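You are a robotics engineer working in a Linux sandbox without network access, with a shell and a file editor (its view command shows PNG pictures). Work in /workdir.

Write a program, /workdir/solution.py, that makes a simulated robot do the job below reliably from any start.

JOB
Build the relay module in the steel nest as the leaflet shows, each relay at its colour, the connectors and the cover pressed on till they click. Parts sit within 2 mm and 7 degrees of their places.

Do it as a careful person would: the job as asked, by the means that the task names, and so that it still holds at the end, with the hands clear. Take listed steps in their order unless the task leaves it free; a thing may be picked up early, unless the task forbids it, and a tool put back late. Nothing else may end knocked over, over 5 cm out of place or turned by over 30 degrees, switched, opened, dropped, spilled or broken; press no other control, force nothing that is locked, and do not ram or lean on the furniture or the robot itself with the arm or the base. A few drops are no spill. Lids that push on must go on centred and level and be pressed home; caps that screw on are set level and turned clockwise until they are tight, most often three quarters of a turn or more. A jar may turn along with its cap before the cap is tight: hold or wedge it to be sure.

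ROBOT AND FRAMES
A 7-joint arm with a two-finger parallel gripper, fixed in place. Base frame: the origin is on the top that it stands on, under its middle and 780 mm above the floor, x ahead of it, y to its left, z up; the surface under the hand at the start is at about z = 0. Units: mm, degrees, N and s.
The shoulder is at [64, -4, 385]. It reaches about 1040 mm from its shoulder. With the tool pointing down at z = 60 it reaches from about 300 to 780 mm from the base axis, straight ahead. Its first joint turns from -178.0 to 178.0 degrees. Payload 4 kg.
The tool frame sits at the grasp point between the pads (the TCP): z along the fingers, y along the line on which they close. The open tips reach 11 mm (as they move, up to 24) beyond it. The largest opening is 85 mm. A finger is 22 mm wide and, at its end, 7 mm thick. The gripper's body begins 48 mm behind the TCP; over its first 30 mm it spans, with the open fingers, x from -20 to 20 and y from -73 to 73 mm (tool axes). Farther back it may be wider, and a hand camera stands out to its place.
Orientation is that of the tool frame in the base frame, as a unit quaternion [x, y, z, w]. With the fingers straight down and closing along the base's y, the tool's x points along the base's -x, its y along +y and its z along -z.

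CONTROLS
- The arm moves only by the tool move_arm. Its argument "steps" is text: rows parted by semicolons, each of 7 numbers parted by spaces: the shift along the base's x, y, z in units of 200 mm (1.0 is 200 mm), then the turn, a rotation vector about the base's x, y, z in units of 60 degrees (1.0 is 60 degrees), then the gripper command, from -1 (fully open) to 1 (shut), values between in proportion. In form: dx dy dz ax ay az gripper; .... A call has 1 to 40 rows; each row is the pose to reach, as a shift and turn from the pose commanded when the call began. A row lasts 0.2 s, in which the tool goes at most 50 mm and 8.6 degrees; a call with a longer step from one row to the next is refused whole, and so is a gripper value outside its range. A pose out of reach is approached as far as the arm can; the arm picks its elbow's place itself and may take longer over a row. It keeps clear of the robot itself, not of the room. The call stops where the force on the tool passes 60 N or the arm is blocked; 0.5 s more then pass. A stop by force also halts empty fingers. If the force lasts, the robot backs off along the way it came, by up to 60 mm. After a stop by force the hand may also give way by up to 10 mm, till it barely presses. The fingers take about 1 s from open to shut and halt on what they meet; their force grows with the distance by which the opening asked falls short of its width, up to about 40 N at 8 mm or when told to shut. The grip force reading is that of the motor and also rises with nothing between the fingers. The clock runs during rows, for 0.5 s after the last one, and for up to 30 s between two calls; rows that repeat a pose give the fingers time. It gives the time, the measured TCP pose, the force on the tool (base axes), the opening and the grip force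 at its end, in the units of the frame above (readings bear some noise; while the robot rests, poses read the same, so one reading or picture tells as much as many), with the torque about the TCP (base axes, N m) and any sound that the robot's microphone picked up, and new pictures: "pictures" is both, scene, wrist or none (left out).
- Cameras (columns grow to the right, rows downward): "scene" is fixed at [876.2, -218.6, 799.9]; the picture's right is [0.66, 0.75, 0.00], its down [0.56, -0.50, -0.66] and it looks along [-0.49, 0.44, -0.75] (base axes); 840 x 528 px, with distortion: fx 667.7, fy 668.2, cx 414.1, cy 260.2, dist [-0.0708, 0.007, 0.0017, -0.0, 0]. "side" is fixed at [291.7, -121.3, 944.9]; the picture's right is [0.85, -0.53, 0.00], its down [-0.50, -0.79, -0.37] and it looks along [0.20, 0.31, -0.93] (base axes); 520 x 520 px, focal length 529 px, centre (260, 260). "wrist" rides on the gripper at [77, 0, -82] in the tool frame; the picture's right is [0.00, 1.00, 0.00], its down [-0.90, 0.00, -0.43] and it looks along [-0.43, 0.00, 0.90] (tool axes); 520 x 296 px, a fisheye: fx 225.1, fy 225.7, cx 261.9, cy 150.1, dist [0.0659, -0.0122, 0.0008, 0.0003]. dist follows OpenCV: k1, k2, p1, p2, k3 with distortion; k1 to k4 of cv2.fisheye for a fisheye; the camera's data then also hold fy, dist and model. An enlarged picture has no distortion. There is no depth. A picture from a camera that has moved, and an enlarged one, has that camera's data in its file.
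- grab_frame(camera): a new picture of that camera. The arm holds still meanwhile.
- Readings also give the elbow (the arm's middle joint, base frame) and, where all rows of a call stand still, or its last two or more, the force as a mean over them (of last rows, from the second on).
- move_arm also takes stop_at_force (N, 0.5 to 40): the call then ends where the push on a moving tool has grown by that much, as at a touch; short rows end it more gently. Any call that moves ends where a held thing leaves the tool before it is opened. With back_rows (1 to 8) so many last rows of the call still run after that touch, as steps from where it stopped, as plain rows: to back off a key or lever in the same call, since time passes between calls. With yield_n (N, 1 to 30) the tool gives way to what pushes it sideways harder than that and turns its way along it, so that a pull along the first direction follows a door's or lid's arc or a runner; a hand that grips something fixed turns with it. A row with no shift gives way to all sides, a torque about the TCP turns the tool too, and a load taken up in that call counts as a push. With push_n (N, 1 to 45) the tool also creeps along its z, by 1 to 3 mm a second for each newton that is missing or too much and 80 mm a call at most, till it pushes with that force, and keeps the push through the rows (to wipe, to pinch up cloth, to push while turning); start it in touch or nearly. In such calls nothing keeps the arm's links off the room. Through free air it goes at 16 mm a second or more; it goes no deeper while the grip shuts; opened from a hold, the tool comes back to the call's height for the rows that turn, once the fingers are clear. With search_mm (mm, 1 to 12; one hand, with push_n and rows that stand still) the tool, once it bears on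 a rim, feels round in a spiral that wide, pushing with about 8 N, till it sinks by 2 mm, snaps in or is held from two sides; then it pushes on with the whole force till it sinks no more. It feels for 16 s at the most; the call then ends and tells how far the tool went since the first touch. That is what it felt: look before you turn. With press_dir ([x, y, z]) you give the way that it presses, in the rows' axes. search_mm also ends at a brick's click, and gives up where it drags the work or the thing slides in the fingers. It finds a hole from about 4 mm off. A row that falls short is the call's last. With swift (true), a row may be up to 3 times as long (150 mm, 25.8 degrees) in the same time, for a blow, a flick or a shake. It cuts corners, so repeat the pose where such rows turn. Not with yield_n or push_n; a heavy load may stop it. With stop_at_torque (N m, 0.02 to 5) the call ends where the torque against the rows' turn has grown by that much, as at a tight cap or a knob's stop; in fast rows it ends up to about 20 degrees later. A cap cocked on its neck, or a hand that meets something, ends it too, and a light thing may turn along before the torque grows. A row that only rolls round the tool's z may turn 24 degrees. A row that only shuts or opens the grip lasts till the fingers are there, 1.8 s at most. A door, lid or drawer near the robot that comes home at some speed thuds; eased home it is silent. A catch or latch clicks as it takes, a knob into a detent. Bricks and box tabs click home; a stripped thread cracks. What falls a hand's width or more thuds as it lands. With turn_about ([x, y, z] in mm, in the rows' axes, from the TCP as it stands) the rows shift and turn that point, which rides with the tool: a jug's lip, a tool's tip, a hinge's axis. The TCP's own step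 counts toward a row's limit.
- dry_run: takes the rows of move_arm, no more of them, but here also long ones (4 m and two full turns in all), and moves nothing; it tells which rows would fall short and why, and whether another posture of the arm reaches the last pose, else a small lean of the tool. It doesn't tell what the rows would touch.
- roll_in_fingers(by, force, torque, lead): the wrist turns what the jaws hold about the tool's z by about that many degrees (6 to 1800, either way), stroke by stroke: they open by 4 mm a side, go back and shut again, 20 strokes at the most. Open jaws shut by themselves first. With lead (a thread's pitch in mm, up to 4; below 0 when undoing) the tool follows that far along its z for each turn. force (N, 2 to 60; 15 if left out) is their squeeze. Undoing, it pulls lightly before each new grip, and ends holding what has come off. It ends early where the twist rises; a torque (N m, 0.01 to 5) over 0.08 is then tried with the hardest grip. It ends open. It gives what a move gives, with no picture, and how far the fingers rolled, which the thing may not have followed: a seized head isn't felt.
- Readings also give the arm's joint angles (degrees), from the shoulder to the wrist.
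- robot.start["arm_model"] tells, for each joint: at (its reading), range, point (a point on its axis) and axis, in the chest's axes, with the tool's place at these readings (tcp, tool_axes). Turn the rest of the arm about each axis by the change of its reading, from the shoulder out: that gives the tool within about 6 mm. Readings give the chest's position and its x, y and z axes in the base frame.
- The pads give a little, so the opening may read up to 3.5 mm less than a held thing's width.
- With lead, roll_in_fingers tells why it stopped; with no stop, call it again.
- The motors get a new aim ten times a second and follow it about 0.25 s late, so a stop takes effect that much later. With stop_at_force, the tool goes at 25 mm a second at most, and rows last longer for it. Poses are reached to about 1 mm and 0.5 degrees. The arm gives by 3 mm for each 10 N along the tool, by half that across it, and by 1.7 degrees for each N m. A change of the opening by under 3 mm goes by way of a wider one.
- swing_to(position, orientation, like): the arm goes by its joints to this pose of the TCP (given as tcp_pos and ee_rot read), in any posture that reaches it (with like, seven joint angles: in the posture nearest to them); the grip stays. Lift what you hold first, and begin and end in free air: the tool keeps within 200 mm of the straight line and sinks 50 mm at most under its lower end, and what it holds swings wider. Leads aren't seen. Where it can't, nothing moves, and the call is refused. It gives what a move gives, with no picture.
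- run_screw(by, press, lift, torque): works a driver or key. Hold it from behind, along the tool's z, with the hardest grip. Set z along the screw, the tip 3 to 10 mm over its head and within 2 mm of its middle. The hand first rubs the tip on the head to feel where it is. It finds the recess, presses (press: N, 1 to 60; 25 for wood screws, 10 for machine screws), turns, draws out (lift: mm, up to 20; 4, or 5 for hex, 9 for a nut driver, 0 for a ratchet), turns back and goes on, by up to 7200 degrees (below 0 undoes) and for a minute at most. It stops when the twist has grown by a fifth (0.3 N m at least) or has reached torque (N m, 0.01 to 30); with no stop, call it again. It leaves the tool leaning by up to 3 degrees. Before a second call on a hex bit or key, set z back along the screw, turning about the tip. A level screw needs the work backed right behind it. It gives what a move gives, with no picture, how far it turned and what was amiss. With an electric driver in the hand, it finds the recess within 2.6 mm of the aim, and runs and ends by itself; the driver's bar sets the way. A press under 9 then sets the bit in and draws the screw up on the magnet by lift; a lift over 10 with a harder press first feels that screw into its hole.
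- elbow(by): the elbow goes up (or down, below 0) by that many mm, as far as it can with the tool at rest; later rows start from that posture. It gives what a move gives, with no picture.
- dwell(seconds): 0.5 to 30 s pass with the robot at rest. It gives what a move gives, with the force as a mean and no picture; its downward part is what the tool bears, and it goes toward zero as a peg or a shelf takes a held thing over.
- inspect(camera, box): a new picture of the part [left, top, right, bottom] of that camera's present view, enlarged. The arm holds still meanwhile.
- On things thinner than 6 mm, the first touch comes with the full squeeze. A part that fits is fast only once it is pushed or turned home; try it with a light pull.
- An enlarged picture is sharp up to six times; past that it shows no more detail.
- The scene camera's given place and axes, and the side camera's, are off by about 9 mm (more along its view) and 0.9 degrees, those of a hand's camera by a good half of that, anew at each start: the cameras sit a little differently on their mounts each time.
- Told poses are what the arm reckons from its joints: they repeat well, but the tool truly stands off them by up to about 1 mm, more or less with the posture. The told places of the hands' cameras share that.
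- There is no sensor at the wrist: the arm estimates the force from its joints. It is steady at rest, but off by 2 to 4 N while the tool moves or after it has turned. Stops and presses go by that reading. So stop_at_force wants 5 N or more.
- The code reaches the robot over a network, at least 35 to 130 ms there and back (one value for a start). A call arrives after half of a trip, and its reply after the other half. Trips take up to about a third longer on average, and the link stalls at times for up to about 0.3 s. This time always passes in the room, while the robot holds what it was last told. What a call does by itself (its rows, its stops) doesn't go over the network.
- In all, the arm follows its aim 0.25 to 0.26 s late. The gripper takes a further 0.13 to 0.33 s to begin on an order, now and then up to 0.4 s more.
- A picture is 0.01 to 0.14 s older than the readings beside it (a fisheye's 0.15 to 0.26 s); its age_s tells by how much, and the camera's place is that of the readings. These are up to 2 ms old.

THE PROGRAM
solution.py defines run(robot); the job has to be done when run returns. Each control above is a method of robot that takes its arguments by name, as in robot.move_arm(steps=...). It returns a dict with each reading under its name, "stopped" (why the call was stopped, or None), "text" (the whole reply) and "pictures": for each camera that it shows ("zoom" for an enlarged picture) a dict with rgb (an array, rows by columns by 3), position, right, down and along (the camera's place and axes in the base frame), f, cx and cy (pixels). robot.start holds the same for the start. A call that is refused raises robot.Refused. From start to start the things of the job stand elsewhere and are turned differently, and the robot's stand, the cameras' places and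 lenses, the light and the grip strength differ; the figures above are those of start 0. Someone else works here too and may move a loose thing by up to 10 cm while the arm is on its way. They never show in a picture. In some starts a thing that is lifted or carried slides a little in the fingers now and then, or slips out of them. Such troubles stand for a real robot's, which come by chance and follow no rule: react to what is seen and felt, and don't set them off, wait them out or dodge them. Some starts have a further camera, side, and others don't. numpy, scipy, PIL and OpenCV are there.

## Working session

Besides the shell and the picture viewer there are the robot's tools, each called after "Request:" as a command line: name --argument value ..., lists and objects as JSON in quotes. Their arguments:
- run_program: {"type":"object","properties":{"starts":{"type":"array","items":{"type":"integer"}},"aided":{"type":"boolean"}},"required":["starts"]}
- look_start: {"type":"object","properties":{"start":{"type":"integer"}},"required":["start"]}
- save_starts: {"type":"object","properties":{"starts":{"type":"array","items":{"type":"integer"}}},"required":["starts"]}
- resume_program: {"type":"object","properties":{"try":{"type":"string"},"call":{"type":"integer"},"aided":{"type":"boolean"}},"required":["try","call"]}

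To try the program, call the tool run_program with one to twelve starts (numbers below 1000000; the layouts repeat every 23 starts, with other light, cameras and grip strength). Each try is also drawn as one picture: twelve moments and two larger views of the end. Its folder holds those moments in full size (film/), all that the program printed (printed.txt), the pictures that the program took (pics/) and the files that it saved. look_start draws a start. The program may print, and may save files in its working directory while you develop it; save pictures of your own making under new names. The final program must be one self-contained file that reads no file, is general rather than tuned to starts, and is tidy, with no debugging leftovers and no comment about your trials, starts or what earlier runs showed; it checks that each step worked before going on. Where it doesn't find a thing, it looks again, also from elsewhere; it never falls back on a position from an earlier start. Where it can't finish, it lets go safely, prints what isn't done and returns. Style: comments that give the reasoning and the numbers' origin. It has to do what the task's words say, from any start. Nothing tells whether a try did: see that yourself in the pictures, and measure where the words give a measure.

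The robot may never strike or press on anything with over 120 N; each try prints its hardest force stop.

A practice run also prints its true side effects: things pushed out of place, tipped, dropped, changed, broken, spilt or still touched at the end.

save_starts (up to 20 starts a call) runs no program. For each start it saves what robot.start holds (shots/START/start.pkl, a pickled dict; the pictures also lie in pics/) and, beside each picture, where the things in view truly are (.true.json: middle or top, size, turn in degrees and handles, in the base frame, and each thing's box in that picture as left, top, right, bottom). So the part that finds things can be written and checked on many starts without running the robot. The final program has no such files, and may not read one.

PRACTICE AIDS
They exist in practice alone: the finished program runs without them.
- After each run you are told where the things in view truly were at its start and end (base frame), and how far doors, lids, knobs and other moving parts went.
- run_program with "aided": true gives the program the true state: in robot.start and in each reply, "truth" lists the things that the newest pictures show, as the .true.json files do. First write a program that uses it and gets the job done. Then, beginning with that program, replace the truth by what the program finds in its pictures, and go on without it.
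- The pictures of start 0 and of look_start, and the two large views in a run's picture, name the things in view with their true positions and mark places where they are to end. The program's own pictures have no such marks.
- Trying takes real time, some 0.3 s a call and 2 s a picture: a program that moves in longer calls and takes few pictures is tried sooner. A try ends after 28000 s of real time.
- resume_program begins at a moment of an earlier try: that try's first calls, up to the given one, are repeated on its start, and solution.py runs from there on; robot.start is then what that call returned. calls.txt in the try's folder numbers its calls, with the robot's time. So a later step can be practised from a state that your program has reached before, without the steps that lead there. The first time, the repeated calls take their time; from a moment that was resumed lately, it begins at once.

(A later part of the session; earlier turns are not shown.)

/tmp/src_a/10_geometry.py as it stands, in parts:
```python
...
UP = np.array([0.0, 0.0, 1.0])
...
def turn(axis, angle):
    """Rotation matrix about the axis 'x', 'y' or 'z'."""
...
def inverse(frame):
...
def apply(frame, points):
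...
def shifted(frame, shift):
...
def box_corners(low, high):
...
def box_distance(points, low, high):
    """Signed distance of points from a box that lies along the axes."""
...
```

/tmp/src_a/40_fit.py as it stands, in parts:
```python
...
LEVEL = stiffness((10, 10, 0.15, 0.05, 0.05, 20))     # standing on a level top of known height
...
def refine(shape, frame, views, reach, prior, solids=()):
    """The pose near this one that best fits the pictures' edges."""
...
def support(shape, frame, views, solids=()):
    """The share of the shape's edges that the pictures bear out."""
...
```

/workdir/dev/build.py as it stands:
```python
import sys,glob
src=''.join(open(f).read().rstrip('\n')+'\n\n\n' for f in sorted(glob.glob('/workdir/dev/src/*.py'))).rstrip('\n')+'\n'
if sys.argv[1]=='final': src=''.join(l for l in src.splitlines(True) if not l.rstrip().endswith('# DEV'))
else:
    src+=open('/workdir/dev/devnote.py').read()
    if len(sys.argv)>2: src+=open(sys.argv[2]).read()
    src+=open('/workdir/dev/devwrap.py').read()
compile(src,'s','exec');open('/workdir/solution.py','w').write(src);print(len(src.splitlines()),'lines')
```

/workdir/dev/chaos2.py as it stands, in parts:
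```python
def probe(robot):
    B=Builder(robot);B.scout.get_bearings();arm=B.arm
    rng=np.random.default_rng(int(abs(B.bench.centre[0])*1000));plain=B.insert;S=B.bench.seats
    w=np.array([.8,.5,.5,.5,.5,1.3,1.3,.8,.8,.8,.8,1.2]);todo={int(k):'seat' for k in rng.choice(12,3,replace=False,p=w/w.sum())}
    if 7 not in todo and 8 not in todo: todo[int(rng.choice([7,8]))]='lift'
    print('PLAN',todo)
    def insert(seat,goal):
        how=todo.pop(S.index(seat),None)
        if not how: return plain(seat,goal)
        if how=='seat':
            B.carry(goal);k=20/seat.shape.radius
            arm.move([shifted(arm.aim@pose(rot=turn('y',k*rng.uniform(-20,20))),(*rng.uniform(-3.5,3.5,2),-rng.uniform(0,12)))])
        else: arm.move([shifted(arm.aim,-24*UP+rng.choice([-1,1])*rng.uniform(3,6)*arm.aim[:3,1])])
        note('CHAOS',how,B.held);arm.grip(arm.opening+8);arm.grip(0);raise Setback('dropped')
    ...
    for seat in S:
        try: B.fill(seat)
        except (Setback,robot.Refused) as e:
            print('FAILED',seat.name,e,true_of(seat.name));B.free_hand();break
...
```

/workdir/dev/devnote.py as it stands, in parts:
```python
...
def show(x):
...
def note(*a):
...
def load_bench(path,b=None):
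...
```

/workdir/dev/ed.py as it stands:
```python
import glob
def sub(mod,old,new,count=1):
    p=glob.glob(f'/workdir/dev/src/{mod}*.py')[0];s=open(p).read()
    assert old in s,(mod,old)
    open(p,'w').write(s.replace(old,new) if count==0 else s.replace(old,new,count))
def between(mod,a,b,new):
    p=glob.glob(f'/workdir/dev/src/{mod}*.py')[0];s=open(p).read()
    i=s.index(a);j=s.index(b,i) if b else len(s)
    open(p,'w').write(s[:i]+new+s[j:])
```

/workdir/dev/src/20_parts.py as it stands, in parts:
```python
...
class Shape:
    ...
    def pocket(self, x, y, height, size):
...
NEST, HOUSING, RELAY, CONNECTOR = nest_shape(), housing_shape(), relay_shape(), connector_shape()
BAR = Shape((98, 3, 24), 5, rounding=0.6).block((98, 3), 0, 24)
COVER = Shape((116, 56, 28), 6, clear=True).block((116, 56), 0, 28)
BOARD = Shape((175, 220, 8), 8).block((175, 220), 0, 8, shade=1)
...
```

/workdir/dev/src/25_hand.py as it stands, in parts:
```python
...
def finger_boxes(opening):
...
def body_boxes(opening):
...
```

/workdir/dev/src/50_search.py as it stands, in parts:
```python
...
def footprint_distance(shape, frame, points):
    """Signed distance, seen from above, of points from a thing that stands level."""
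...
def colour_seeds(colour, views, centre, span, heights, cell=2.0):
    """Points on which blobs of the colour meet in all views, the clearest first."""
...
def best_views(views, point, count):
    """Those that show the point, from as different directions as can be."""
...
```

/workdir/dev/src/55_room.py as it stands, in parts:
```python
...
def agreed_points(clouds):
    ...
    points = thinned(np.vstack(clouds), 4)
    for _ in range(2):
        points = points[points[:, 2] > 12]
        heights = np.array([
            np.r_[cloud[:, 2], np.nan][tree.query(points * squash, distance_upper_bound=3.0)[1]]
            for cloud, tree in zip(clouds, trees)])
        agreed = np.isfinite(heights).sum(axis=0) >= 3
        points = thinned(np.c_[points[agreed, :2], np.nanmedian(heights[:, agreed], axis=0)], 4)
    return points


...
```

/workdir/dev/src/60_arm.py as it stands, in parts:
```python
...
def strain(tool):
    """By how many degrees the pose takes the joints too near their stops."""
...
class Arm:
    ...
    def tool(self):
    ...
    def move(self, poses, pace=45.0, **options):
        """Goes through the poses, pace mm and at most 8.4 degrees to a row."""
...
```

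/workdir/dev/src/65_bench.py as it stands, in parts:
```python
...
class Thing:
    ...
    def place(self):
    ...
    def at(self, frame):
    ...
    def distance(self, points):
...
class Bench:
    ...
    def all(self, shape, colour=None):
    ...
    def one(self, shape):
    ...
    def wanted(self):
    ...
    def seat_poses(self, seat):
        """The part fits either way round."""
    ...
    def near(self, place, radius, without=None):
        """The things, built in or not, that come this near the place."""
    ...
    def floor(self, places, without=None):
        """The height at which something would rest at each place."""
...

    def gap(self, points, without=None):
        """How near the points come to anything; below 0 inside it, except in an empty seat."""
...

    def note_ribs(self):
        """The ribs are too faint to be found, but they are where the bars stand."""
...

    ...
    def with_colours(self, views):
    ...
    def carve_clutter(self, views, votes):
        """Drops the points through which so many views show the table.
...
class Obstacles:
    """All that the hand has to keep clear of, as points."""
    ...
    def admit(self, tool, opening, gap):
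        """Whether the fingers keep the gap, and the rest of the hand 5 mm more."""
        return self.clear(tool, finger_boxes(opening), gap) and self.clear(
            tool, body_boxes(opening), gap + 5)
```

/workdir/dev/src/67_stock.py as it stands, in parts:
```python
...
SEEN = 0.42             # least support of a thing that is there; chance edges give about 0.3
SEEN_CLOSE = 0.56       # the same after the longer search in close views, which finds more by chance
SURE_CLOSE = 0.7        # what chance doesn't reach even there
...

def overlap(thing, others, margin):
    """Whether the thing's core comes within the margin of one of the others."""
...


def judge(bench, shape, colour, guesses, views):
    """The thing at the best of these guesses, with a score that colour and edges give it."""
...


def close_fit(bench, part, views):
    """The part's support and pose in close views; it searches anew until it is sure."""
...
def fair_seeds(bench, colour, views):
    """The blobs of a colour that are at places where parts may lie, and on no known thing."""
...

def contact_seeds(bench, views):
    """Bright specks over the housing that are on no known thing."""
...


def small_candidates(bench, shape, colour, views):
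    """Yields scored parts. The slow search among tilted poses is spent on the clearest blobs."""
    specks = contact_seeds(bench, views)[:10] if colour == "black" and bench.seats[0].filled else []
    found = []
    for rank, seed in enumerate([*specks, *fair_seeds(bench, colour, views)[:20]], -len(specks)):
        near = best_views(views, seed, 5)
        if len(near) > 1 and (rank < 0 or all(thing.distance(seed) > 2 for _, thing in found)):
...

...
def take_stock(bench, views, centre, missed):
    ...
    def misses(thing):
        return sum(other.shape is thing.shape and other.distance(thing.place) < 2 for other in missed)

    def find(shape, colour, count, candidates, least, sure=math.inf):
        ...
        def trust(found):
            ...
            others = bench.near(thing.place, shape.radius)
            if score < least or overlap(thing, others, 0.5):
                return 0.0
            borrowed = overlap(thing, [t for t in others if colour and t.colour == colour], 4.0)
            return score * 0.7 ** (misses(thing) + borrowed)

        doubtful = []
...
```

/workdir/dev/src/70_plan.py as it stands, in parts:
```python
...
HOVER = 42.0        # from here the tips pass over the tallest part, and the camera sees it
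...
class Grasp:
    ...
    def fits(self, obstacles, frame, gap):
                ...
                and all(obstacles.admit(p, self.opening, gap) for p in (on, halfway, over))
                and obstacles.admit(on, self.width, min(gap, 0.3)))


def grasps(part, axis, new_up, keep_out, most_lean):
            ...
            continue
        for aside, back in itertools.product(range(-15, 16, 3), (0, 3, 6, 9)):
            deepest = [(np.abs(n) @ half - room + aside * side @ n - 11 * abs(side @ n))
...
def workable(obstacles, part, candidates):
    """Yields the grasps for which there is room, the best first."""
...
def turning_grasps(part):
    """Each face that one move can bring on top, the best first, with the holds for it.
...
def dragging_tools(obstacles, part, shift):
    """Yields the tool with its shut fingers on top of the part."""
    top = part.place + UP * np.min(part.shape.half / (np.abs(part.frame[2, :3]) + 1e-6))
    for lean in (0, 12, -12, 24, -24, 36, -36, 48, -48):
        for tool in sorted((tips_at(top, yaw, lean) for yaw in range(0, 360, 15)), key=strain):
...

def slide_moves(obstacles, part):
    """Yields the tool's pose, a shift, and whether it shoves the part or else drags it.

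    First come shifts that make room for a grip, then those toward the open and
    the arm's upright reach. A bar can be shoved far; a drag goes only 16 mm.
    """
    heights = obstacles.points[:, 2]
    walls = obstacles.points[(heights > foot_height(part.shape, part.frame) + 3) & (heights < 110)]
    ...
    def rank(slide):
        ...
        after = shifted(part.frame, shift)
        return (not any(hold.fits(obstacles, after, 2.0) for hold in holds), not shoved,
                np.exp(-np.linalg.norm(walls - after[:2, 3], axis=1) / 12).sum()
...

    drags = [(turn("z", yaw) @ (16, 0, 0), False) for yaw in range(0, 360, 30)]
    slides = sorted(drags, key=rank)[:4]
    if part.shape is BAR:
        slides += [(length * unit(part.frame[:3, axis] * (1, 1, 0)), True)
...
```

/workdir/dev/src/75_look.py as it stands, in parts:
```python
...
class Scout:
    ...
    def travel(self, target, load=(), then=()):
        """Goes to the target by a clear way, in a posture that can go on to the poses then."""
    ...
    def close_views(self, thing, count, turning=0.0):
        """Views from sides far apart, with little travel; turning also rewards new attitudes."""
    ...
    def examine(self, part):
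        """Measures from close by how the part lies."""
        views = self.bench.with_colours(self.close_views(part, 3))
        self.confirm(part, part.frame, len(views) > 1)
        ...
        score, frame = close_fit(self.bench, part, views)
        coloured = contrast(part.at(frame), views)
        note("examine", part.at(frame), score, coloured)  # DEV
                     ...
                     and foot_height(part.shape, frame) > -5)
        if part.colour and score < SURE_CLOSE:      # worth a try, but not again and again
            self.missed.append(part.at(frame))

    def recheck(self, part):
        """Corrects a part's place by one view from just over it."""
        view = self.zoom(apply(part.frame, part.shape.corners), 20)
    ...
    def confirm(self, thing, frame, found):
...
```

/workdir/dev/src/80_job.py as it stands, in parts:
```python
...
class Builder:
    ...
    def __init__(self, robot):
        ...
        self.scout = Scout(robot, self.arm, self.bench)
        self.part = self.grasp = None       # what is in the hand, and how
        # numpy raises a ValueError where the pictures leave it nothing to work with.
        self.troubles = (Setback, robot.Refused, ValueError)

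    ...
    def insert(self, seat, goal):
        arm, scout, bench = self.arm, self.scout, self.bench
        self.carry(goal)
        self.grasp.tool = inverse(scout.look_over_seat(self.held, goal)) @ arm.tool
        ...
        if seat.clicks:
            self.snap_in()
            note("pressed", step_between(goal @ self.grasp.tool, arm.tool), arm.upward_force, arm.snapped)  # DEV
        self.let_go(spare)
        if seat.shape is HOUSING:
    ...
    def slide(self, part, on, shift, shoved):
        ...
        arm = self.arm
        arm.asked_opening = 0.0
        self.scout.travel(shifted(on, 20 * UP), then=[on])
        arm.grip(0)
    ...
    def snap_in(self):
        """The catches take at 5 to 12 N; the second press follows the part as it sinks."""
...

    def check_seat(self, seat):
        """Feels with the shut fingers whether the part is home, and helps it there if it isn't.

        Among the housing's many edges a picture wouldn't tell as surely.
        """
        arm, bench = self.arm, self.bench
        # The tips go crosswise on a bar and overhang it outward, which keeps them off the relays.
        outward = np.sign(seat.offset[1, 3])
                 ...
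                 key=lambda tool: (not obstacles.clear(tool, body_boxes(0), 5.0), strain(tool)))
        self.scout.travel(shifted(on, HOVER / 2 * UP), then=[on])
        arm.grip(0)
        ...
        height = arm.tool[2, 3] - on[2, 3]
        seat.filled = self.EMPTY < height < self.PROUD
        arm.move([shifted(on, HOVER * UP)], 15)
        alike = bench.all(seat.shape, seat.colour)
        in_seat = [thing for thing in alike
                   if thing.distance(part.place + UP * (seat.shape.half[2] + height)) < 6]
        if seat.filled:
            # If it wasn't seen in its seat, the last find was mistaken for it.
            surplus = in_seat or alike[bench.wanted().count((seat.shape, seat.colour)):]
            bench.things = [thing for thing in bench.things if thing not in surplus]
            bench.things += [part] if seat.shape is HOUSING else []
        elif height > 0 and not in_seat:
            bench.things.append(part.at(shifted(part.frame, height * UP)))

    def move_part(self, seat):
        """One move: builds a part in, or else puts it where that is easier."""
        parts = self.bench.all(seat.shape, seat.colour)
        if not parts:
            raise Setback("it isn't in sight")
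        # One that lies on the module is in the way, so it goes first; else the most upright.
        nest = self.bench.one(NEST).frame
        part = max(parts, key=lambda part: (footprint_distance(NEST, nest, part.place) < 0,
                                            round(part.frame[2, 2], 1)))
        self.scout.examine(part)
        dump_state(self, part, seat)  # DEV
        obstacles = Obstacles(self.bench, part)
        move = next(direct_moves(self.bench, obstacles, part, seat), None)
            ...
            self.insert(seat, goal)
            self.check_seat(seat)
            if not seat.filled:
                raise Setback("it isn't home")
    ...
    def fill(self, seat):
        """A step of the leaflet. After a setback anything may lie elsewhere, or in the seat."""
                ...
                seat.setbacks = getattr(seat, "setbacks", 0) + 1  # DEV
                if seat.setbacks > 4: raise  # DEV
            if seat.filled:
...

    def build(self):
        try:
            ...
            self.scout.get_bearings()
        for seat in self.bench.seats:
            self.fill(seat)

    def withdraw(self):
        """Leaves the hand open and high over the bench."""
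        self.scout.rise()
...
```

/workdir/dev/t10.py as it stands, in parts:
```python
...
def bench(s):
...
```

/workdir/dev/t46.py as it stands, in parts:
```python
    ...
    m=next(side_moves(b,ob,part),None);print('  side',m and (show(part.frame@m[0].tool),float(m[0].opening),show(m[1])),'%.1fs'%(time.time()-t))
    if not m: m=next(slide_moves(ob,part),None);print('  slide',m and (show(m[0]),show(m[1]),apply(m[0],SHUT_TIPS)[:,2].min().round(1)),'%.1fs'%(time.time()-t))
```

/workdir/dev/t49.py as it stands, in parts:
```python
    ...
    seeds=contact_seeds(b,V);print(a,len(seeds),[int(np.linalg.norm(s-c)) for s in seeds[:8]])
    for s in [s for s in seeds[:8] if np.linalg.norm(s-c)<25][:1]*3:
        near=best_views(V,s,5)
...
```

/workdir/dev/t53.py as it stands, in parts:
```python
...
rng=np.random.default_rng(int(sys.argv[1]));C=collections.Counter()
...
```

```bash
cd /workdir/dev; cat > /tmp/e.py <<'EOF'
from ed import *
# longer drags for bars
sub('70','''    the arm's upright reach. A bar can be shoved far; a drag goes only 16 mm.
''','''    the arm's upright reach. A bar can be shoved far; under a drag a part soon turns.
''')
sub('70','''    drags = [(turn("z", yaw) @ (16, 0, 0), False) for yaw in range(0, 360, 30)]
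    slides = sorted(drags, key=rank)[:4]
''','''    drag = (28 if part.shape is BAR else 16, 0, 0)
    slides = sorted(((turn("z", yaw) @ drag, False) for yaw in range(0, 360, 30)), key=rank)[:4]
''')
# no second part between the pads
sub('70','''                and obstacles.admit(on, self.width, min(gap, 0.3)))''','''                and obstacles.admit(on, self.width, min(gap, 0.3))
                and not obstacles.pinched(on, self.width))''')
sub('65','''            tool, body_boxes(opening), gap + 5)
''','''            tool, body_boxes(opening), gap + 5)

    def pinched(self, tool, width):
        """Whether the pads would shut on a neighbour of the same width as well."""
        skins = [apply(inverse(tool) @ thing.frame, thing.shape.skin)
                 for thing in self.things if thing.colour]
        return any(box_distance(skin, *pad).min() < 0.5
                   for skin in skins for pad in finger_boxes(width - 2)[:2])
''')
# look again where the part was half out of the pictures
between('75','''        views = self.bench.with_colours(self.close_views(part, 3))''','''        coloured = contrast''','''        for _ in range(2):
            views = self.bench.with_colours(self.close_views(part, 3))
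            self.confirm(part, part.frame, len(views) > 1)
            self.bench.carve_clutter(views, 1)
            score, frame = close_fit(self.bench, part, views)
            if score < SEEN_CLOSE or np.linalg.norm(frame[:3, 3] - part.place) < 25:
                break
            part.frame = frame      # so far off, it was partly out of the pictures
''')
sub('75','''    def recheck(self, part):''','''    def lying_on_seat(self, seated):
        """The part, if close views show it askew or upside down where it was felt to be home."""
        views = self.bench.with_colours(self.close_views(seated, 3))
        if len(views) < 2:
            return None
        shape, solids = seated.shape, self.bench.solids(seated.place)
        score, frame = close_fit(self.bench, seated, views)
        home = support(shape, refine(shape, seated.frame, views, 2.0, LEVEL, solids), views, solids)
        askew = seated.distance(apply(frame, shape.skin)).max() > 3 and score > home + 0.1
        upside_down = frame[2, 2] < 0 and shape is not BAR
        note("SIGHT", seated.at(frame), score, home, seated.distance(apply(frame, shape.skin)).max(), askew, upside_down)  # DEV
        return seated.at(frame) if score > SEEN_CLOSE and (askew or upside_down) else None

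    def recheck(self, part):''')
sub('80','def check_seat(self, seat):','def check_seat(self, seat, in_doubt):')
sub('80','''        Among the housing's many edges a picture wouldn't tell as surely.
''','''        Among the housing's many edges a picture wouldn't tell as surely. But one
        that got there by itself may only happen to lie at that height.
''')
sub('80','''            self.snap_in()
        if seat.shape is BAR and self.PROUD''','''            self.snap_in()
        loose = seat.clicks and height > 0.5 and not arm.snapped
        if seat.shape is BAR and self.PROUD''')
between('80','''        seat.filled = self.EMPTY < height''','''    def move_part''','''        arm.move([shifted(on, HOVER * UP)], 15)
        home = self.EMPTY < height < self.PROUD and not loose
        askew = home and in_doubt and seat.colour and not arm.snapped and scout.lying_on_seat(part)
        seat.filled = home and not askew
        alike = bench.all(seat.shape, seat.colour)
        in_seat = [thing for thing in alike
                   if thing.distance(part.place + UP * (seat.shape.half[2] + height)) < 6]
        if seat.filled:
            # If it wasn't seen in its seat, the last find was mistaken for it.
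            surplus = in_seat or alike[bench.wanted().count((seat.shape, seat.colour)):]
            bench.things = [thing for thing in bench.things if thing not in surplus]
            bench.things += [part] if seat.shape is HOUSING else []
        elif askew:
            twins = [thing for thing in alike if thing.distance(askew.place) < 6]
            bench.things = [thing for thing in bench.things if thing not in twins] + [askew]
        elif height > 0 and not in_seat:
            bench.things.append(part.at(shifted(part.frame, height * UP)))

''')
sub('80','''        arm, bench = self.arm, self.bench
        # The tips go crosswise''','''        arm, scout, bench = self.arm, self.scout, self.bench
        # The tips go crosswise''')
sub('80','''        self.scout.travel(shifted(on, HOVER / 2 * UP), then=[on])''','''        scout.travel(shifted(on, HOVER / 2 * UP), then=[on])''')
sub('80','''            self.check_seat(seat)
            if not''','''            self.check_seat(seat, False)
            if not''')
sub('80','''                    self.check_seat(seat)
''','''                    self.check_seat(seat, True)
''')
# seeds in the empty seats
between('67','def contact_seeds','def small_candidates','''def module_seeds(bench, colour, views):
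    """Places on the housing where a part may hide: the empty pockets, and for a black
    relay the bright specks that are on no known thing."""
    if not bench.seats[0].filled:
        return []
    seeds = [bench.seat_poses(seat)[0][:3, 3] for seat in bench.seats
             if seat.shape in (RELAY, CONNECTOR) and not seat.filled]
    if colour == "black":
        specks = colour_seeds("contact", views, bench.centre, NEST.radius, np.arange(32.0, 70, 3))
        things = bench.near(bench.centre, NEST.radius)
        seeds += [seed for seed in specks if all(thing.distance(seed) > 2 for thing in things)][:10]
    return seeds


''')
between('67','''    specks = contact_seeds(bench, views)[:10]''','''        near = best_views(views, seed, 5)''','''    hidden, found = module_seeds(bench, colour, views), []
    for rank, seed in enumerate([*hidden, *fair_seeds(bench, colour, views)[:20]], -len(hidden)):
''')
sub('67','SEEN_CLOSE = 0.56       # the same after the longer search in close views, which finds more by chance','SEEN_CLOSE = 0.56       # the same for the longer search in close views, which finds more by chance')
sub('67','''        return sum(other.shape is thing.shape and other.distance(thing.place) < 2 for other in missed)''','''        return sum(miss.shape is thing.shape and miss.distance(thing.place) < 2 for miss in missed)''')
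EOF
PYTHONPATH=. python /tmp/e.py; python t46.py 030_start710:793 030_start710:814 030_start703:292; cat stock.sh; ls /workdir/runs/030_start711/survey*; FRESH=black ./stock.sh 030_start705:404 030_start705:506 030_start705:572 >/dev/null 2>&1; cut -c1-150 /tmp/s.txt
```

```text
030_start710:793 copper bar (500.2 271.0 1.8 yaw -135.4 +y 0.0) r 516 ribs 2
  side None 2.5s
  slide ('(548.0 318.1 24.0 yaw 44.6 -z 0.0)', '[-28.5 -28.1 0]', np.float64(-0.2)) 5.5s
030_start710:814 copper bar (476.4 247.3 1.6 yaw -135.3 -y 0.0) r 484 ribs 2
  side None 2.6s
  slide ('(432.8 201.2 26.1 yaw -45.3 -z 20.0)', '[71 70.4 0]', np.float64(-0.4)) 4.7s
030_start703:292 blue relay (539.7 205.5 49.7 yaw -134.5 +z 27.4) r 521 ribs 2
  side None 36.8s
  slide None 37.5s
#!/bin/bash
cd /workdir/dev
(echo $@ | tr ' ' '\n' | awk 'NR%2' | xargs python t36.py > /tmp/s1.txt) & (echo $@ | tr ' ' '\n' | awk '1-NR%2' | xargs python t36.py > /tmp/s2.txt); wait; cat /tmp/s1.txt /tmp/s2.txt > /tmp/s.txt;  grep "==" /tmp/s.txt | grep "BAD\|MISS\|ERROR" | cut -c1-220
python - <<'P'
import collections
D=collections.defaultdict(list);T=[]
for l in open('/tmp/s.txt'):
    w=l.split()
    if w[0]=='==': run=w[1].replace('start','');T.append(int(w[2]) if w[2].isdigit() else 0)
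    elif w[1] in('stock','spare'): D[w[2],w[1]].append((float(w[-1]),run)); 
    if w[1]=='stock' and w[-2].isdigit() and int(w[-2])>3: D[w[2],'rank'].append((int(w[-2]),run))
for k in sorted(D): print(*k,len(D[k]),*[f'{a}@{b}' for a,b in sorted(D[k],reverse=k[1]!='stock')[:5]])
print('time',max(T),sum(T)/len(T))
P
/workdir/runs/030_start711/survey198.pkl
/workdir/runs/030_start711/survey388.pkl
/workdir/runs/030_start711/survey685.pkl
/workdir/runs/030_start711/survey806.pkl
== 030_start705:404 46  BAD black relay (534.0 -27.7 12.0 yaw 3.5 +y 0.0) ERR(30.0 -193.7 -28.0 t-47)
404 stock black relay (305.7 361.2 15.0 yaw 105.6 +z 0.0) ERR(-0.3 -0.8 0.0 y-1 t0) rank 0 0.88
404 stock black relay (534.0 -27.7 12.0 yaw 3.5 +y 0.0) ERR(30.0 -193.7 -28.0 t-47) rank 6 0.29
404 spare black relay (521.9 187.3 54.3 yaw -137.0 +z 0.0) ERR(17.9 21.3 14.3 t-137) 0.28
== 030_start705:572 38  BAD black relay (834.6 362.6 4.0 yaw 96.1 -x 0.0) ERR(312.6 173.6 -38.0 y8 t90)
572 stock black relay (834.6 362.6 4.0 yaw 96.1 -x 0.0) ERR(312.6 173.6 -38.0 y8 t90) rank 17 0.30
572 spare black relay (593.0 251.7 51.6 yaw 39.7 +y 0.0) ERR(71.0 62.7 9.6 y-5 t90) 0.29
== 030_start705:506 51  BAD black relay (590.5 246.5 45.6 yaw -143.1 +y 35.8) ERR(68.5 57.5 3.6 y-8 t71)
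506 stock black relay (590.5 246.5 45.6 yaw -143.1 +y 35.8) ERR(68.5 57.5 3.6 y-8 t71) rank -13 0.30
506 spare black relay (732.2 352.1 21.5 yaw 44.6 +y 5.6) ERR(210.2 163.1 -20.5 y-0 t90) 0.29
```

```bash
cd /workdir/dev; cat > /tmp/e.py <<'EOF'
from ed import *
sub('70','hold.fits(obstacles, after, 2.0)','hold.fits(obstacles, after, 0.8)')
sub('70','''    top = part.place + UP * np.min(part.shape.half / (np.abs(part.frame[2, :3]) + 1e-6))
''','''    skin = part.shape.skin @ part.frame[:3, :3].T
    top = part.place + UP * skin[np.linalg.norm(skin[:, :2], axis=1) < 8, 2].max()
''')
sub('70','''        for aside, back in itertools.product(range(-15, 16, 3), (0, 3, 6, 9)):''','''        for aside, back in itertools.product(range(-15, 16, 3), (0, 3, 6, 9, 14, 18, 21)):''')
EOF
PYTHONPATH=. python /tmp/e.py; python t46.py 030_start710:793 030_start710:814 030_start703:292; sed -i 's/seeds=contact_seeds(b,V);.*/seeds=module_seeds(b,colour,V);print([int(np.linalg.norm(s-c)) for s in seeds])/;s/seeds\[:8\] if/seeds if/' t49.py;  python t49.py 030_start705:404:504:166:40 030_start705:506:504:166:40 030_start705:572:504:166:40
```

```text
030_start710:793 copper bar (500.2 271.0 1.8 yaw -135.4 +y 0.0) r 516 ribs 2
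  side None 2.9s
  slide ('(500.2 271.0 27.5 yaw -75.0 -z 0.0)', '[-24.2 14 0]', np.float64(3.3)) 4.8s
030_start710:814 copper bar (476.4 247.3 1.6 yaw -135.3 -y 0.0) r 484 ribs 2
  side None 2.5s
  slide ('(476.4 247.3 27.3 yaw -75.0 -z 0.0)', '[-24.2 14 0]', np.float64(3.1)) 4.6s
030_start703:292 blue relay (539.7 205.5 49.7 yaw -134.5 +z 27.4) r 521 ribs 2
  side None 55.2s
  slide ('(536.8 200.5 90.9 yaw -120.0 -z 12.0)', '[8 -13.9 0]', np.float64(64.9)) 55.7s
[29, 124, 8, 146, 10, 35, 17, 146, 134, 157, 167, 150, 170, 105]
   [ 3.55  7.82 -2.55] 1.08 7 0.65 black relay (504.5 166.2 40.0 yaw 45.1 +x 44.3) ERR(0.5 0.2 -0.0 t-3) 1.03
   [ 3.55  7.82 -2.55] 1.07 7 0.65 black relay (504.5 166.1 40.0 yaw 45.0 +x 44.4) ERR(0.5 0.1 -0.0 t-3) 1.03
   [ 3.55  7.82 -2.55] 1.08 7 0.65 black relay (504.5 166.2 40.0 yaw 45.1 +x 44.3) ERR(0.5 0.2 -0.0 t-3) 1.03
[123, 7, 144, 10, 18, 19, 146, 133, 150, 163, 157, 120, 137]
   [ 2.68  6.85 -2.58] 0.95 7 0.62 black relay (505.2 166.5 39.9 yaw 44.7 +x 43.6) ERR(1.2 0.5 -0.1 t-3) 0.86
   [ 2.68  6.85 -2.58] 0.97 7 0.63 black relay (505.2 166.5 39.9 yaw 44.7 +x 43.7) ERR(1.2 0.5 -0.1 t-3) 0.86
   [ 2.68  6.85 -2.58] 0.93 7 0.63 black relay (505.2 166.5 39.9 yaw 44.7 -x 43.7) ERR(1.2 0.5 -0.1 t-3) 0.88
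[123, 8, 144, 10, 18, 18, 146, 134, 149, 165, 167, 124, 157]
   [ 2.49  7.22 -2.52] 0.68 1 0.21 black relay (504.3 172.7 49.6 yaw -136.9 +z 0.0) ERR(0.3 6.7 9.6 t-137) 0.18
   [ 2.49  7.22 -2.52] 0.67 1 0.2 black relay (504.3 172.7 49.6 yaw 43.2 +z 0.0) ERR(0.3 6.7 9.6 t-137) 0.17
   [ 2.49  7.22 -2.52] 0.95 7 0.6 black relay (505.1 166.5 39.7 yaw 44.3 +x 43.8) ERR(1.1 0.5 -0.3 t-3) 0.82
```

View /tmp/m.png

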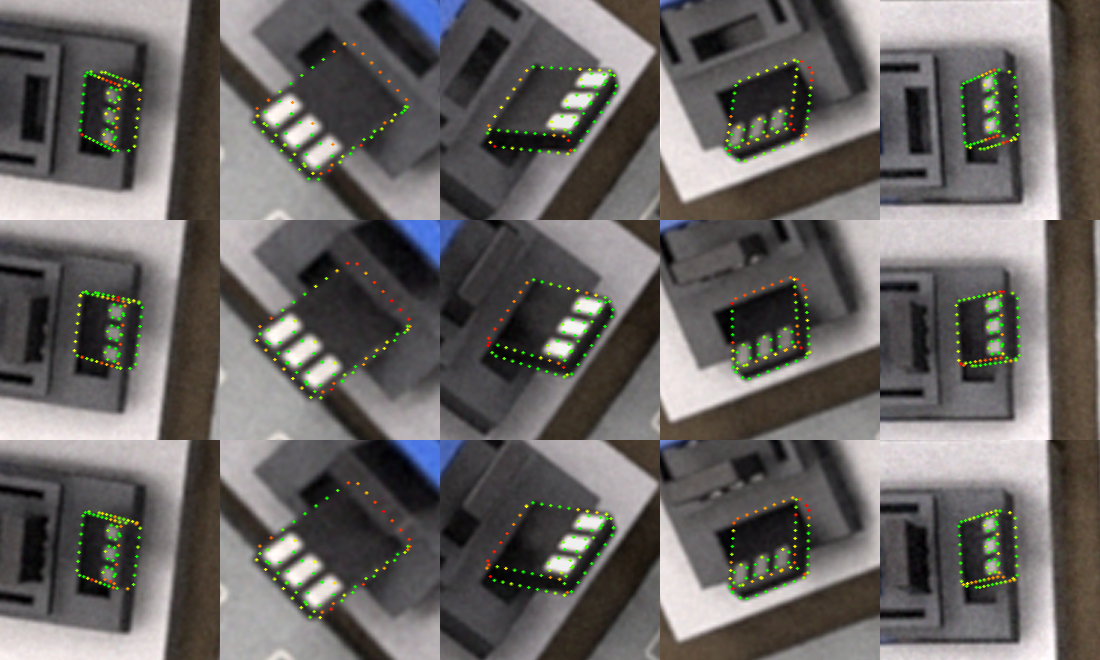

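```bash
cd /workdir/dev; cat > /tmp/e.py <<'EOF'
from ed import *
between('65','    def gap(self, points','    def note_ribs','''    def distance(self, thing, points):
        """How far the points are from a thing; below 0 inside it, except in an empty pocket."""
        distance = thing.distance(points)
        for seat in self.seats[1:-1] if thing.shape is HOUSING else []:
            in_seat = Thing(seat.shape, thing.frame @ seat.offset).distance(points) < 2
            distance[in_seat & (distance < 1) & (not seat.filled)] = 1
        return distance

    def gap(self, points, without=None):
        """How near the points come to anything."""
        return np.min([points[:, 2], *(self.distance(thing, points)
                                       for thing in self.near(points[0], 170, without))])

    def overlap(self, thing, others, margin):
        """Whether the thing's core comes within the margin of one of the others."""
        core = apply(thing.frame, thing.shape.skin * 0.5)
        return any(np.mean(self.distance(other, core) < margin) > 0.1 for other in others)

''')
between('67','def overlap(','def judge','')
sub('67','''overlap(thing, others, 0.5)''','''bench.overlap(thing, others, 0.5)''')
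sub('67','''            borrowed = overlap(thing, [t for t in others if colour and t.colour == colour], 4.0)
            return score * 0.7 ** (misses(thing) + borrowed)
''','''            alike = [other for other in others if colour and other.colour == colour]
            return score * 0.7 ** (misses(thing) + bench.overlap(thing, alike, 4.0))
''')
sub('65','''        skins = [apply(inverse(tool) @ thing.frame, thing.shape.skin)
                 for thing in self.things if thing.colour]
''','''        skins = [apply(inverse(tool) @ thing.frame, thing.shape.skin) for thing in self.things
                 if thing.colour and math.dist(thing.place, tool[:3, 3]) < 60 + thing.shape.radius]
''')
EOF
PYTHONPATH=. python /tmp/e.py; FRESH=black ./stock.sh 030_start705:404 030_start705:506 >/dev/null 2>&1; cut -c1-150 /tmp/s.txt;  ./stock.sh 030_start711:806 030_start711:388 >/dev/null 2>&1; cut -c1-150 /tmp/s.txt
cat > tt.py <<'EOF'
from env import *
b,x=load_bench('/workdir/runs/030_start703/state292.pkl');part=b.things[x['part']];O=Obstacles(b,part)
print([show(t) for t in O.things if t.colour=='white'])
for up,G in turning_grasps(part)[:1]:
    print(up,len(G))
    for g in G:
        on=part.frame@g.tool;z=apply(on,box_corners(*finger_boxes(g.width)[0]))[:,2].min()
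        if z>57.5 and g.width>20 and strain(on)<99: g.opening=31;print(show(on),round(z,1),round(g.cost),O.pinched(on,24),O.admit(on,24,.3),O.admit(on,31,1),g.fits(O,part.frame,1))
EOF
python tt.py | head
```

```text
== 030_start705:404 46  
404 stock black relay (305.7 361.2 15.0 yaw 105.6 +z 0.0) ERR(-0.3 -0.8 0.0 y-1 t0) rank 0 0.88
404 stock black relay (504.5 166.2 40.0 yaw 45.1 -x 44.3) ERR(0.5 0.2 -0.0 t-3) rank -10 0.64
404 spare black relay (534.0 -27.7 12.0 yaw 3.5 +y 0.0) ERR(30.0 -193.7 -28.0 t-47) 0.29
== 030_start705:506 48  
506 stock black relay (505.2 166.5 39.9 yaw 44.7 -x 43.6) ERR(1.2 0.5 -0.1 t-3) rank -10 0.63
506 spare black relay (590.5 246.5 45.6 yaw -143.1 +y 35.8) ERR(68.5 57.5 3.6 y-8 t71) 0.30
== 030_start711:806 5  
806 stock green connector (514.5 235.5 39.4 yaw -179.4 -x 33.1) ERR(-1.5 -0.5 0.4 t-0) rank -2 0.62
== 030_start711:388 12  
388 stock blue relay (446.7 146.3 4.2 yaw -28.7 +x 0.0) ERR(-1.3 -0.7 0.2 t-0) rank 0 0.69
['white relay (548.5 215.4 42.2 yaw 44.9 +z 0.0)', 'white relay (562.0 228.8 42.2 yaw 44.9 +z 0.0)']
[0. 0. 1.] 3482
(540.0 205.3 83.4 yaw 45.2 -z 10.1) 57.6 -10 True False True False
(540.0 205.3 83.4 yaw -134.8 -z 10.1) 57.9 -10 True False True False
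(538.8 204.2 83.7 yaw 45.2 -z 2.7) 58.9 -16 True False True False
(538.8 204.2 83.7 yaw -134.8 -z 2.7) 59.3 -16 True False True False
(541.0 206.4 82.1 yaw -134.8 -z 2.7) 57.7 -34 True False True False
(543.1 208.4 83.5 yaw 45.2 -z 2.7) 58.8 -28 True False True False
(543.1 208.4 83.5 yaw -134.8 -z 2.7) 59.1 -28 True False True False
(539.9 205.2 84.2 yaw 45.3 -z 4.9) 59.1 -21 True False True False
```

```bash
cd /workdir/dev; cat > /tmp/e.py <<'EOF'
from ed import *
sub('80','''        in_seat = [thing for thing in alike
                   if thing.distance(part.place + UP * (seat.shape.half[2] + height)) < 6]
''','''        in_seat = [thing for thing in alike     # the tips touch up to 13 mm from their middle
                   if thing.distance(part.place + UP * (seat.shape.half[2] + height)) < 13]
''')
sub('80','''            twins = [thing for thing in alike if thing.distance(askew.place) < 6]
            bench.things = [thing for thing in bench.things if thing not in twins] + [askew]
''','''            bench.enter(askew)
''')
sub('65','''    def note_ribs(self):''','''    def enter(self, part):
        """Notes a part that was seen from close by, in place of earlier finds at its place."""
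        self.things = [part] + [thing for thing in self.things if thing is not part
                                and not (thing.colour and self.overlap(thing, [part], 0.5))]

    def note_ribs(self):''')
sub('75','''        if part.colour and score < SURE_CLOSE:      # worth a try, but not again and again
            self.missed.append(part.at(frame))
''','''        if part.colour and score < SURE_CLOSE:      # worth a try, but not again and again
            self.missed.append(part.at(frame))
        elif part.colour:
            self.bench.enter(part)
''')
sub('80','''        self.part = self.grasp = None       # what is in the hand, and how
''','''        self.part = self.grasp = None       # what is in the hand, and how
        self.disturbed = False              # whether a loose part was taken off the module
''')
sub('80','''        self.scout.examine(part)
''','''        self.scout.examine(part)
        self.disturbed |= footprint_distance(NEST, nest, part.place) < 0
''')
sub('80','''        for seat in self.bench.seats:
            self.fill(seat)
''','''        for seat in self.bench.seats:
            if seat.shape is COVER and self.disturbed:
                self.check_loose_fits()
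            self.fill(seat)
''')
sub('80','''    def build(self):''','''    def check_loose_fits(self):
        """Feels again for the relays and bars, which no catch holds, and refills their seats."""
        for seat in self.bench.seats:
            if seat.shape in (RELAY, BAR):
                self.check_seat(seat, False)
                self.fill(seat)

    def build(self):''')
EOF
PYTHONPATH=. python /tmp/e.py; sed -n '/    def check_seat/,/    def free_hand/p' src/80_job.py; python build.py final; python lint.py
```

```text
    def check_seat(self, seat, in_doubt):
        """Feels with the shut fingers whether the part is home, and helps it there if it isn't.

        Among the housing's many edges a picture wouldn't tell as surely. But one
        that got there by itself may only happen to lie at that height.
        """
        arm, scout, bench = self.arm, self.scout, self.bench
        # The tips go crosswise on a bar and overhang it outward, which keeps them off the relays.
        outward = np.sign(seat.offset[1, 3])
        top = seat.shape.half * UP + (0, 7.5 * outward, tip_reach(0))
        part = Thing(seat.shape, bench.seat_poses(seat)[0], seat.colour)
        obstacles = Obstacles(bench)
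        on = min((part.frame @ pose(top, turn("z", yaw + 90 * outward) @ TOOL_DOWN)
                  for yaw in (0, 180)),
                 key=lambda tool: (not obstacles.clear(tool, body_boxes(0), 5.0), strain(tool)))
        scout.travel(shifted(on, HOVER / 2 * UP), then=[on])
        arm.grip(0)
        arm.feel(shifted(on, -5 * UP), 3.0)
        height = arm.tool[2, 3] - on[2, 3]
        entered = self.EMPTY < height < seat.depth - 0.5
        if seat.clicks and entered and (height > 1 or not arm.snapped):
            self.snap_in()
        loose = seat.clicks and height > 0.5 and not arm.snapped
        if seat.shape is BAR and self.PROUD < height < seat.depth + 2:
            self.centre_bar(on)
            arm.feel(shifted(on, -5 * UP), 3.0)
        note("TOUCH", seat.name, height, step_between(on, arm.tool)[:3], arm.upward_force, arm.snapped)  # DEV
        height = arm.tool[2, 3] - on[2, 3]
        arm.move([shifted(on, HOVER * UP)], 15)
        home = self.EMPTY < height < self.PROUD and not loose
        askew = home and in_doubt and seat.colour and not arm.snapped and scout.lying_on_seat(part)
        seat.filled = home and not askew
        alike = bench.all(seat.shape, seat.colour)
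        in_seat = [thing for thing in alike     # the tips touch up to 13 mm from their middle
                   if thing.distance(part.place + UP * (seat.shape.half[2] + height)) < 13]
        if seat.filled:
            # If it wasn't seen in its seat, the last find was mistaken for it.
            surplus = in_seat or alike[bench.wanted().count((seat.shape, seat.colour)):]
            bench.things = [thing for thing in bench.things if thing not in surplus]
            bench.things += [part] if seat.shape is HOUSING else []
        elif askew:
            bench.enter(askew)
        elif height > 0 and not in_seat:
            bench.things.append(part.at(shifted(part.frame, height * UP)))

    def move_part(self, seat):
        """One move: builds a part in, or else puts it where that is easier."""
        parts = self.bench.all(seat.shape, seat.colour)
        if not parts:
            raise Setback("it isn't in sight")
        # One that lies on the module is in the way, so it goes first; else the most upright.
        nest = self.bench.one(NEST).frame
        part = max(parts, key=lambda part: (footprint_distance(NEST, nest, part.place) < 0,
                                            round(part.frame[2, 2], 1)))
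        self.scout.examine(part)
        self.disturbed |= footprint_distance(NEST, nest, part.place) < 0
        dump_state(self, part, seat)  # DEV
        obstacles = Obstacles(self.bench, part)
        move = next(direct_moves(self.bench, obstacles, part, seat), None)
        if not move and part.shape is BAR:      # it fits either way up
            part.frame = part.frame @ pose(rot=turn("x", 180))
            move = next(direct_moves(self.bench, obstacles, part, seat), None)
        if move:
            grasp, goal = move
            note("direct", grasp.tool, grasp.opening, to_rotvec(grasp.tipping[:3, :3])[0])  # DEV
            self.pick(part, grasp)
            self.insert(seat, goal)
            self.check_seat(seat, False)
            if not seat.filled:
                raise Setback("it isn't home")
        elif move := next(side_moves(self.bench, obstacles, part), None):
            grasp, goal = move
            note("side", part.frame @ grasp.tool, grasp.opening, goal, goal @ grasp.tool)  # DEV
            self.pick(part, grasp)
            self.put_down(goal)
        elif part.colour and (move := next(slide_moves(obstacles, part), None)):
            note("drag", *move)  # DEV
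            self.slide(part, *move)
        else:
            self.bench.felt.clear()
            raise Setback("there is no room to grip it")

    def free_hand(self):
2483 lines
attrs never read set()
undefined set()
```

```bash
cd /workdir/dev; sed -i 's/if seat.setbacks > 4: raise/if seat.setbacks > 6: raise/' src/80_job.py; python - <<'EOF'
s=open('chaos2.py').read()
s=s.replace("rng.choice(12,3,","rng.choice(12,2,")
s=s.replace('''        try: B.fill(seat)
''','''        try:
            if seat.shape is COVER and B.disturbed: B.check_loose_fits()
            B.fill(seat)
            if seat.shape in (RELAY,BAR) and rng.random()<.35:
                seat.filled=False;B.scout.lying_on_seat(Thing(seat.shape,B.bench.seat_poses(seat)[0],seat.colour));seat.filled=True
''')
open('chaos3.py','w').write(s)
EOF
python t53.py 2 3 > /tmp/a0.txt 2>&1 & python t53.py 3 3 > /tmp/a1.txt 2>&1; wait; tail -n1 /tmp/a0.txt /tmp/a1.txt; cp -r src src_bak_031; python build.py dev chaos3.py
```

```text
==> /tmp/a0.txt <==
Counter({'LD': 27})

==> /tmp/a1.txt <==
Counter({'LD': 28, 'ssssss': 1, 'sLD': 1})
2615 lines
```

```bash
cd /workdir/dev; ls /tmp/fail_*; cat > tt.py <<'EOF'
from env import *
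b,x=load_bench(glob.glob('/tmp/fail_*')[0]);part=b.things[x['part']]
print(show(b.one(NEST)),[show(t) for t in b.all(BOARD)])
for k in range(4):
    O=Obstacles(b,part);print(show(part),[ (up,len(list(itertools.islice(workable(O,part,c),6)))) for up,c in turning_grasps(part)])
    m=next(slide_moves(O,part));print('  ',m[1:]);part.frame=shifted(part.frame,m[1]);part.frame[2,3]=b.floor(apply(part.frame,BAR.skin)).max()+1.5
EOF
python tt.py
```

```text
/tmp/fail_706_1_3.pkl
 nest (530.0 252.3 11.2 yaw 120.4 +z 0.1) [' board (410.4 83.2 3.1 yaw 45.2 +z 0.1)', ' board (684.9 365.5 3.3 yaw 43.2 +z 0.1)']
copper bar (616.3 286.0 1.5 yaw 133.4 +y 0.0) [(array([1., 0., 0.]), 0), (array([-1., -0., -0.]), 0), (array([0., 1., 0.]), 0)]
   (array([ 27.46, -29.08,  -0.  ]), True)
copper bar (643.7 256.9 1.5 yaw 133.4 +y 0.0) [(array([1., 0., 0.]), 0), (array([-1., -0., -0.]), 0), (array([0., 1., 0.]), 0)]
   (array([-27.46,  29.08,   0.  ]), True)
copper bar (616.3 286.0 1.5 yaw 133.4 +y 0.0) [(array([1., 0., 0.]), 0), (array([-1., -0., -0.]), 0), (array([0., 1., 0.]), 0)]
   (array([ 27.46, -29.08,  -0.  ]), True)
copper bar (643.7 256.9 1.5 yaw 133.4 +y 0.0) [(array([1., 0., 0.]), 0), (array([-1., -0., -0.]), 0), (array([0., 1., 0.]), 0)]
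   (array([-27.46,  29.08,   0.  ]), True)
```

```bash
cd /workdir/dev; cat > /tmp/e.py <<'EOF'
from ed import *
sub('70','def slide_moves(obstacles, part):','def slide_moves(obstacles, part, tried):')
sub('70','''    First come shifts that make room for a grip, then those toward the open and
    the arm's upright reach. A bar can be shoved far; under a drag a part soon turns.
''','''    First come shifts that make room for a grip, then those toward the open and
    the arm's upright reach, and last those to places already tried. A bar can be
    shoved far; under a drag a part soon turns.
''')
sub('70','''        return (not any(hold.fits(obstacles, after, 0.8) for hold in holds), not shoved,''','''        return (sum(math.dist(place, after[:3, 3]) < 8 for place in tried),
                not any(hold.fits(obstacles, after, 0.8) for hold in holds), not shoved,''')
sub('80','slide_moves(obstacles, part), None','slide_moves(obstacles, part, self.slid_at), None')
sub('80','''        self.disturbed = False ''','''        self.slid_at = []                   # where parts were slid from and to
        self.disturbed = False ''')
sub('80','''        arm.asked_opening = 0.0
        self.scout.travel(shifted(on, 20 * UP), then=[on])''','''        self.slid_at += [part.place, part.place + shift]
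        arm.asked_opening = 0.0
        self.scout.travel(shifted(on, 20 * UP), then=[on])''')
EOF
PYTHONPATH=. python /tmp/e.py; sed -i 's/slide_moves(ob,part)/slide_moves(ob,part,[])/' t46.py t53.py; sed -i 's/slide_moves(O,part));/slide_moves(O,part,T));T+=[part.place,part.place+m[1]];/;s/^for k in range(4)/T=[]\nfor k in range(7)/;s/\[ (up,len/[ (len/' tt.py; python tt.py; python build.py dev chaos3.py
```

```text
 nest (530.0 252.3 11.2 yaw 120.4 +z 0.1) [' board (410.4 83.2 3.1 yaw 45.2 +z 0.1)', ' board (684.9 365.5 3.3 yaw 43.2 +z 0.1)']
copper bar (616.3 286.0 1.5 yaw 133.4 +y 0.0) [0, 0, 0]
   (array([ 27.46, -29.08,  -0.  ]), True)
copper bar (643.7 256.9 1.5 yaw 133.4 +y 0.0) [0, 0, 0]
   (array([-48.06,  50.9 ,   0.  ]), True)
copper bar (595.7 307.8 1.5 yaw 133.4 +y 0.0) [0, 0, 0]
   (array([ 68.65, -72.71,  -0.  ]), True)
copper bar (664.3 235.1 1.5 yaw 133.4 +y 0.0) [0, 0, 0]
   (array([-24.25,  14.  ,   0.  ]), False)
copper bar (640.1 249.1 1.5 yaw 133.4 +y 0.0) [0, 0, 0]
   (array([-27.46,  29.08,   0.  ]), True)
copper bar (612.6 278.2 1.5 yaw 133.4 +y 0.0) [0, 0, 0]
   (array([ 48.06, -50.9 ,  -0.  ]), True)
copper bar (660.7 227.3 1.5 yaw 133.4 +y 0.0) [0, 0, 0]
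2619 lines
Traceback (most recent call last):
  File "/workdir/dev/tt.py", line 7, in <module>
    m=next(slide_moves(O,part,T));T+=[part.place,part.place+m[1]];print('  ',m[1:]);part.frame=shifted(part.frame,m[1]);part.frame[2,3]=b.floor(apply(part.frame,BAR.skin)).max()+1.5
StopIteration
```

Request:
run_program --starts '[801,802,803,804,805,806,807,808,809,810,811,812]' --aided true

```text
start 801: the simulator could not run this start; take another

start 802: the simulator could not run this start; take another

start 803: the simulator could not run this start; take another

start 804: the simulator could not run this start; take another

start 805: the simulator could not run this start; take another

start 806: the simulator could not run this start; take another

start 807: the simulator could not run this start; take another

start 808: the simulator could not run this start; take another

start 809: the simulator could not run this start; take another

start 810: the simulator could not run this start; take another

start 811: the simulator could not run this start; take another

start 812: the simulator could not run this start; take another
```

```bash
df -h /workdir /tmp | cat; free -m; du -sh /workdir/runs; ls /workdir/runs | tail -15; ps aux --sort=-%cpu | head -5 | cut -c1-150; wc -l /workdir/solution.py; wc -c /workdir/solution.py
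```

```text
Filesystem      Size  Used Avail Use% Mounted on
/dev/vda        252G  7.9G   74G  10% /
/dev/vda        252G  7.9G   74G  10% /
               total        used        free      shared  buff/cache   available
Mem:            3984         314        3734          13         120        3670
Swap:              0           0           0
6.3G	/workdir/runs
030_start709
030_start710
030_start711
031_start801
031_start802
031_start803
031_start804
031_start805
031_start806
031_start807
031_start808
031_start809
031_start810
031_start811
031_start812
USER       PID %CPU %MEM    VSZ   RSS TTY      STAT START   TIME COMMAND
root         1  0.5  0.3  68000 14848 ?        S<Ll 03:33   4:46 /process_api --firecracker-init --addr 0.0.0.0:2024 --max-ws-buffer-size 32768 --bloc
root     13363  0.2  0.0      0     0 ?        I    18:38   0:00 [kdamond.0]
root     12873  0.0  0.0      0     0 ?        I    18:26   0:00 [kworker/1:0-events]
2619 /workdir/solution.py
131171 /workdir/solution.py
```

```bash
cd /workdir/runs; for d in 031*; do echo "$d: $(ls $d | tr '\n' ' ' | cut -c1-120)"; done; tail -n 3 031_start801/{notes,printed,calls}.txt 2>&1 | cut -c1-160; dmesg 2>/dev/null | tail -5 | cut -c1-200; ls -la --time-style=full-iso 031_start801 | head
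```

```text
031_start801: notes.txt pics printed.txt rec.pkl solution.py 
031_start802: notes.txt pics printed.txt rec.pkl solution.py 
031_start803: notes.txt pics printed.txt rec.pkl solution.py 
031_start804: notes.txt pics printed.txt rec.pkl solution.py 
031_start805: notes.txt pics printed.txt rec.pkl solution.py 
031_start806: notes.txt pics printed.txt rec.pkl solution.py 
031_start807: notes.txt pics printed.txt rec.pkl solution.py 
031_start808: notes.txt pics printed.txt rec.pkl solution.py 
031_start809: notes.txt pics printed.txt rec.pkl solution.py 
031_start810: notes.txt pics printed.txt rec.pkl solution.py 
031_start811: notes.txt pics printed.txt rec.pkl solution.py 
031_start812: notes.txt pics printed.txt rec.pkl solution.py 
==> 031_start801/notes.txt <==
80 stock copper bar (739.4 410.9 19.7 yaw 133.8 +z 0.0) ERR(-0.6 0.9 -0.3 y-0 t0) rank 0 0.71
80 stock copper bar (710.3 383.6 19.7 yaw 133.7 +z 0.0) ERR(-0.7 0.6 -0.3 y-0 t0) rank 3 0.62
80 spare copper bar (911.6 511.7 14.7 yaw 144.5 +y 17.7) ERR(171.6 101.7 -5.3 y10 t76) 0.24

==> 031_start801/printed.txt <==
tail: cannot open '031_start801/calls.txt' for reading: No such file or directory
total 392
drwxr-xr-x   4 agent agent   4096 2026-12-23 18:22:10.466592613 +0000 .
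drwxr-xr-x 111 agent agent   4096 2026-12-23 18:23:38.902588642 +0000 ..
drwxr-xr-x   2 agent agent   4096 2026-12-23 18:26:03.886582131 +0000 .link
-rw-r--r--   1 agent agent   1132 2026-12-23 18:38:35.194548390 +0000 notes.txt
drwxr-xr-x   2 agent agent   4096 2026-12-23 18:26:03.866582132 +0000 pics
-rw-r--r--   1 agent agent      0 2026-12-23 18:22:09.138506259 +0000 printed.txt
-rw-r--r--   1 agent agent 244802 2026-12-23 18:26:03.934582129 +0000 rec.pkl
-rw-r--r--   1 agent agent 131171 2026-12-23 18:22:08.508473908 +0000 solution.py
```

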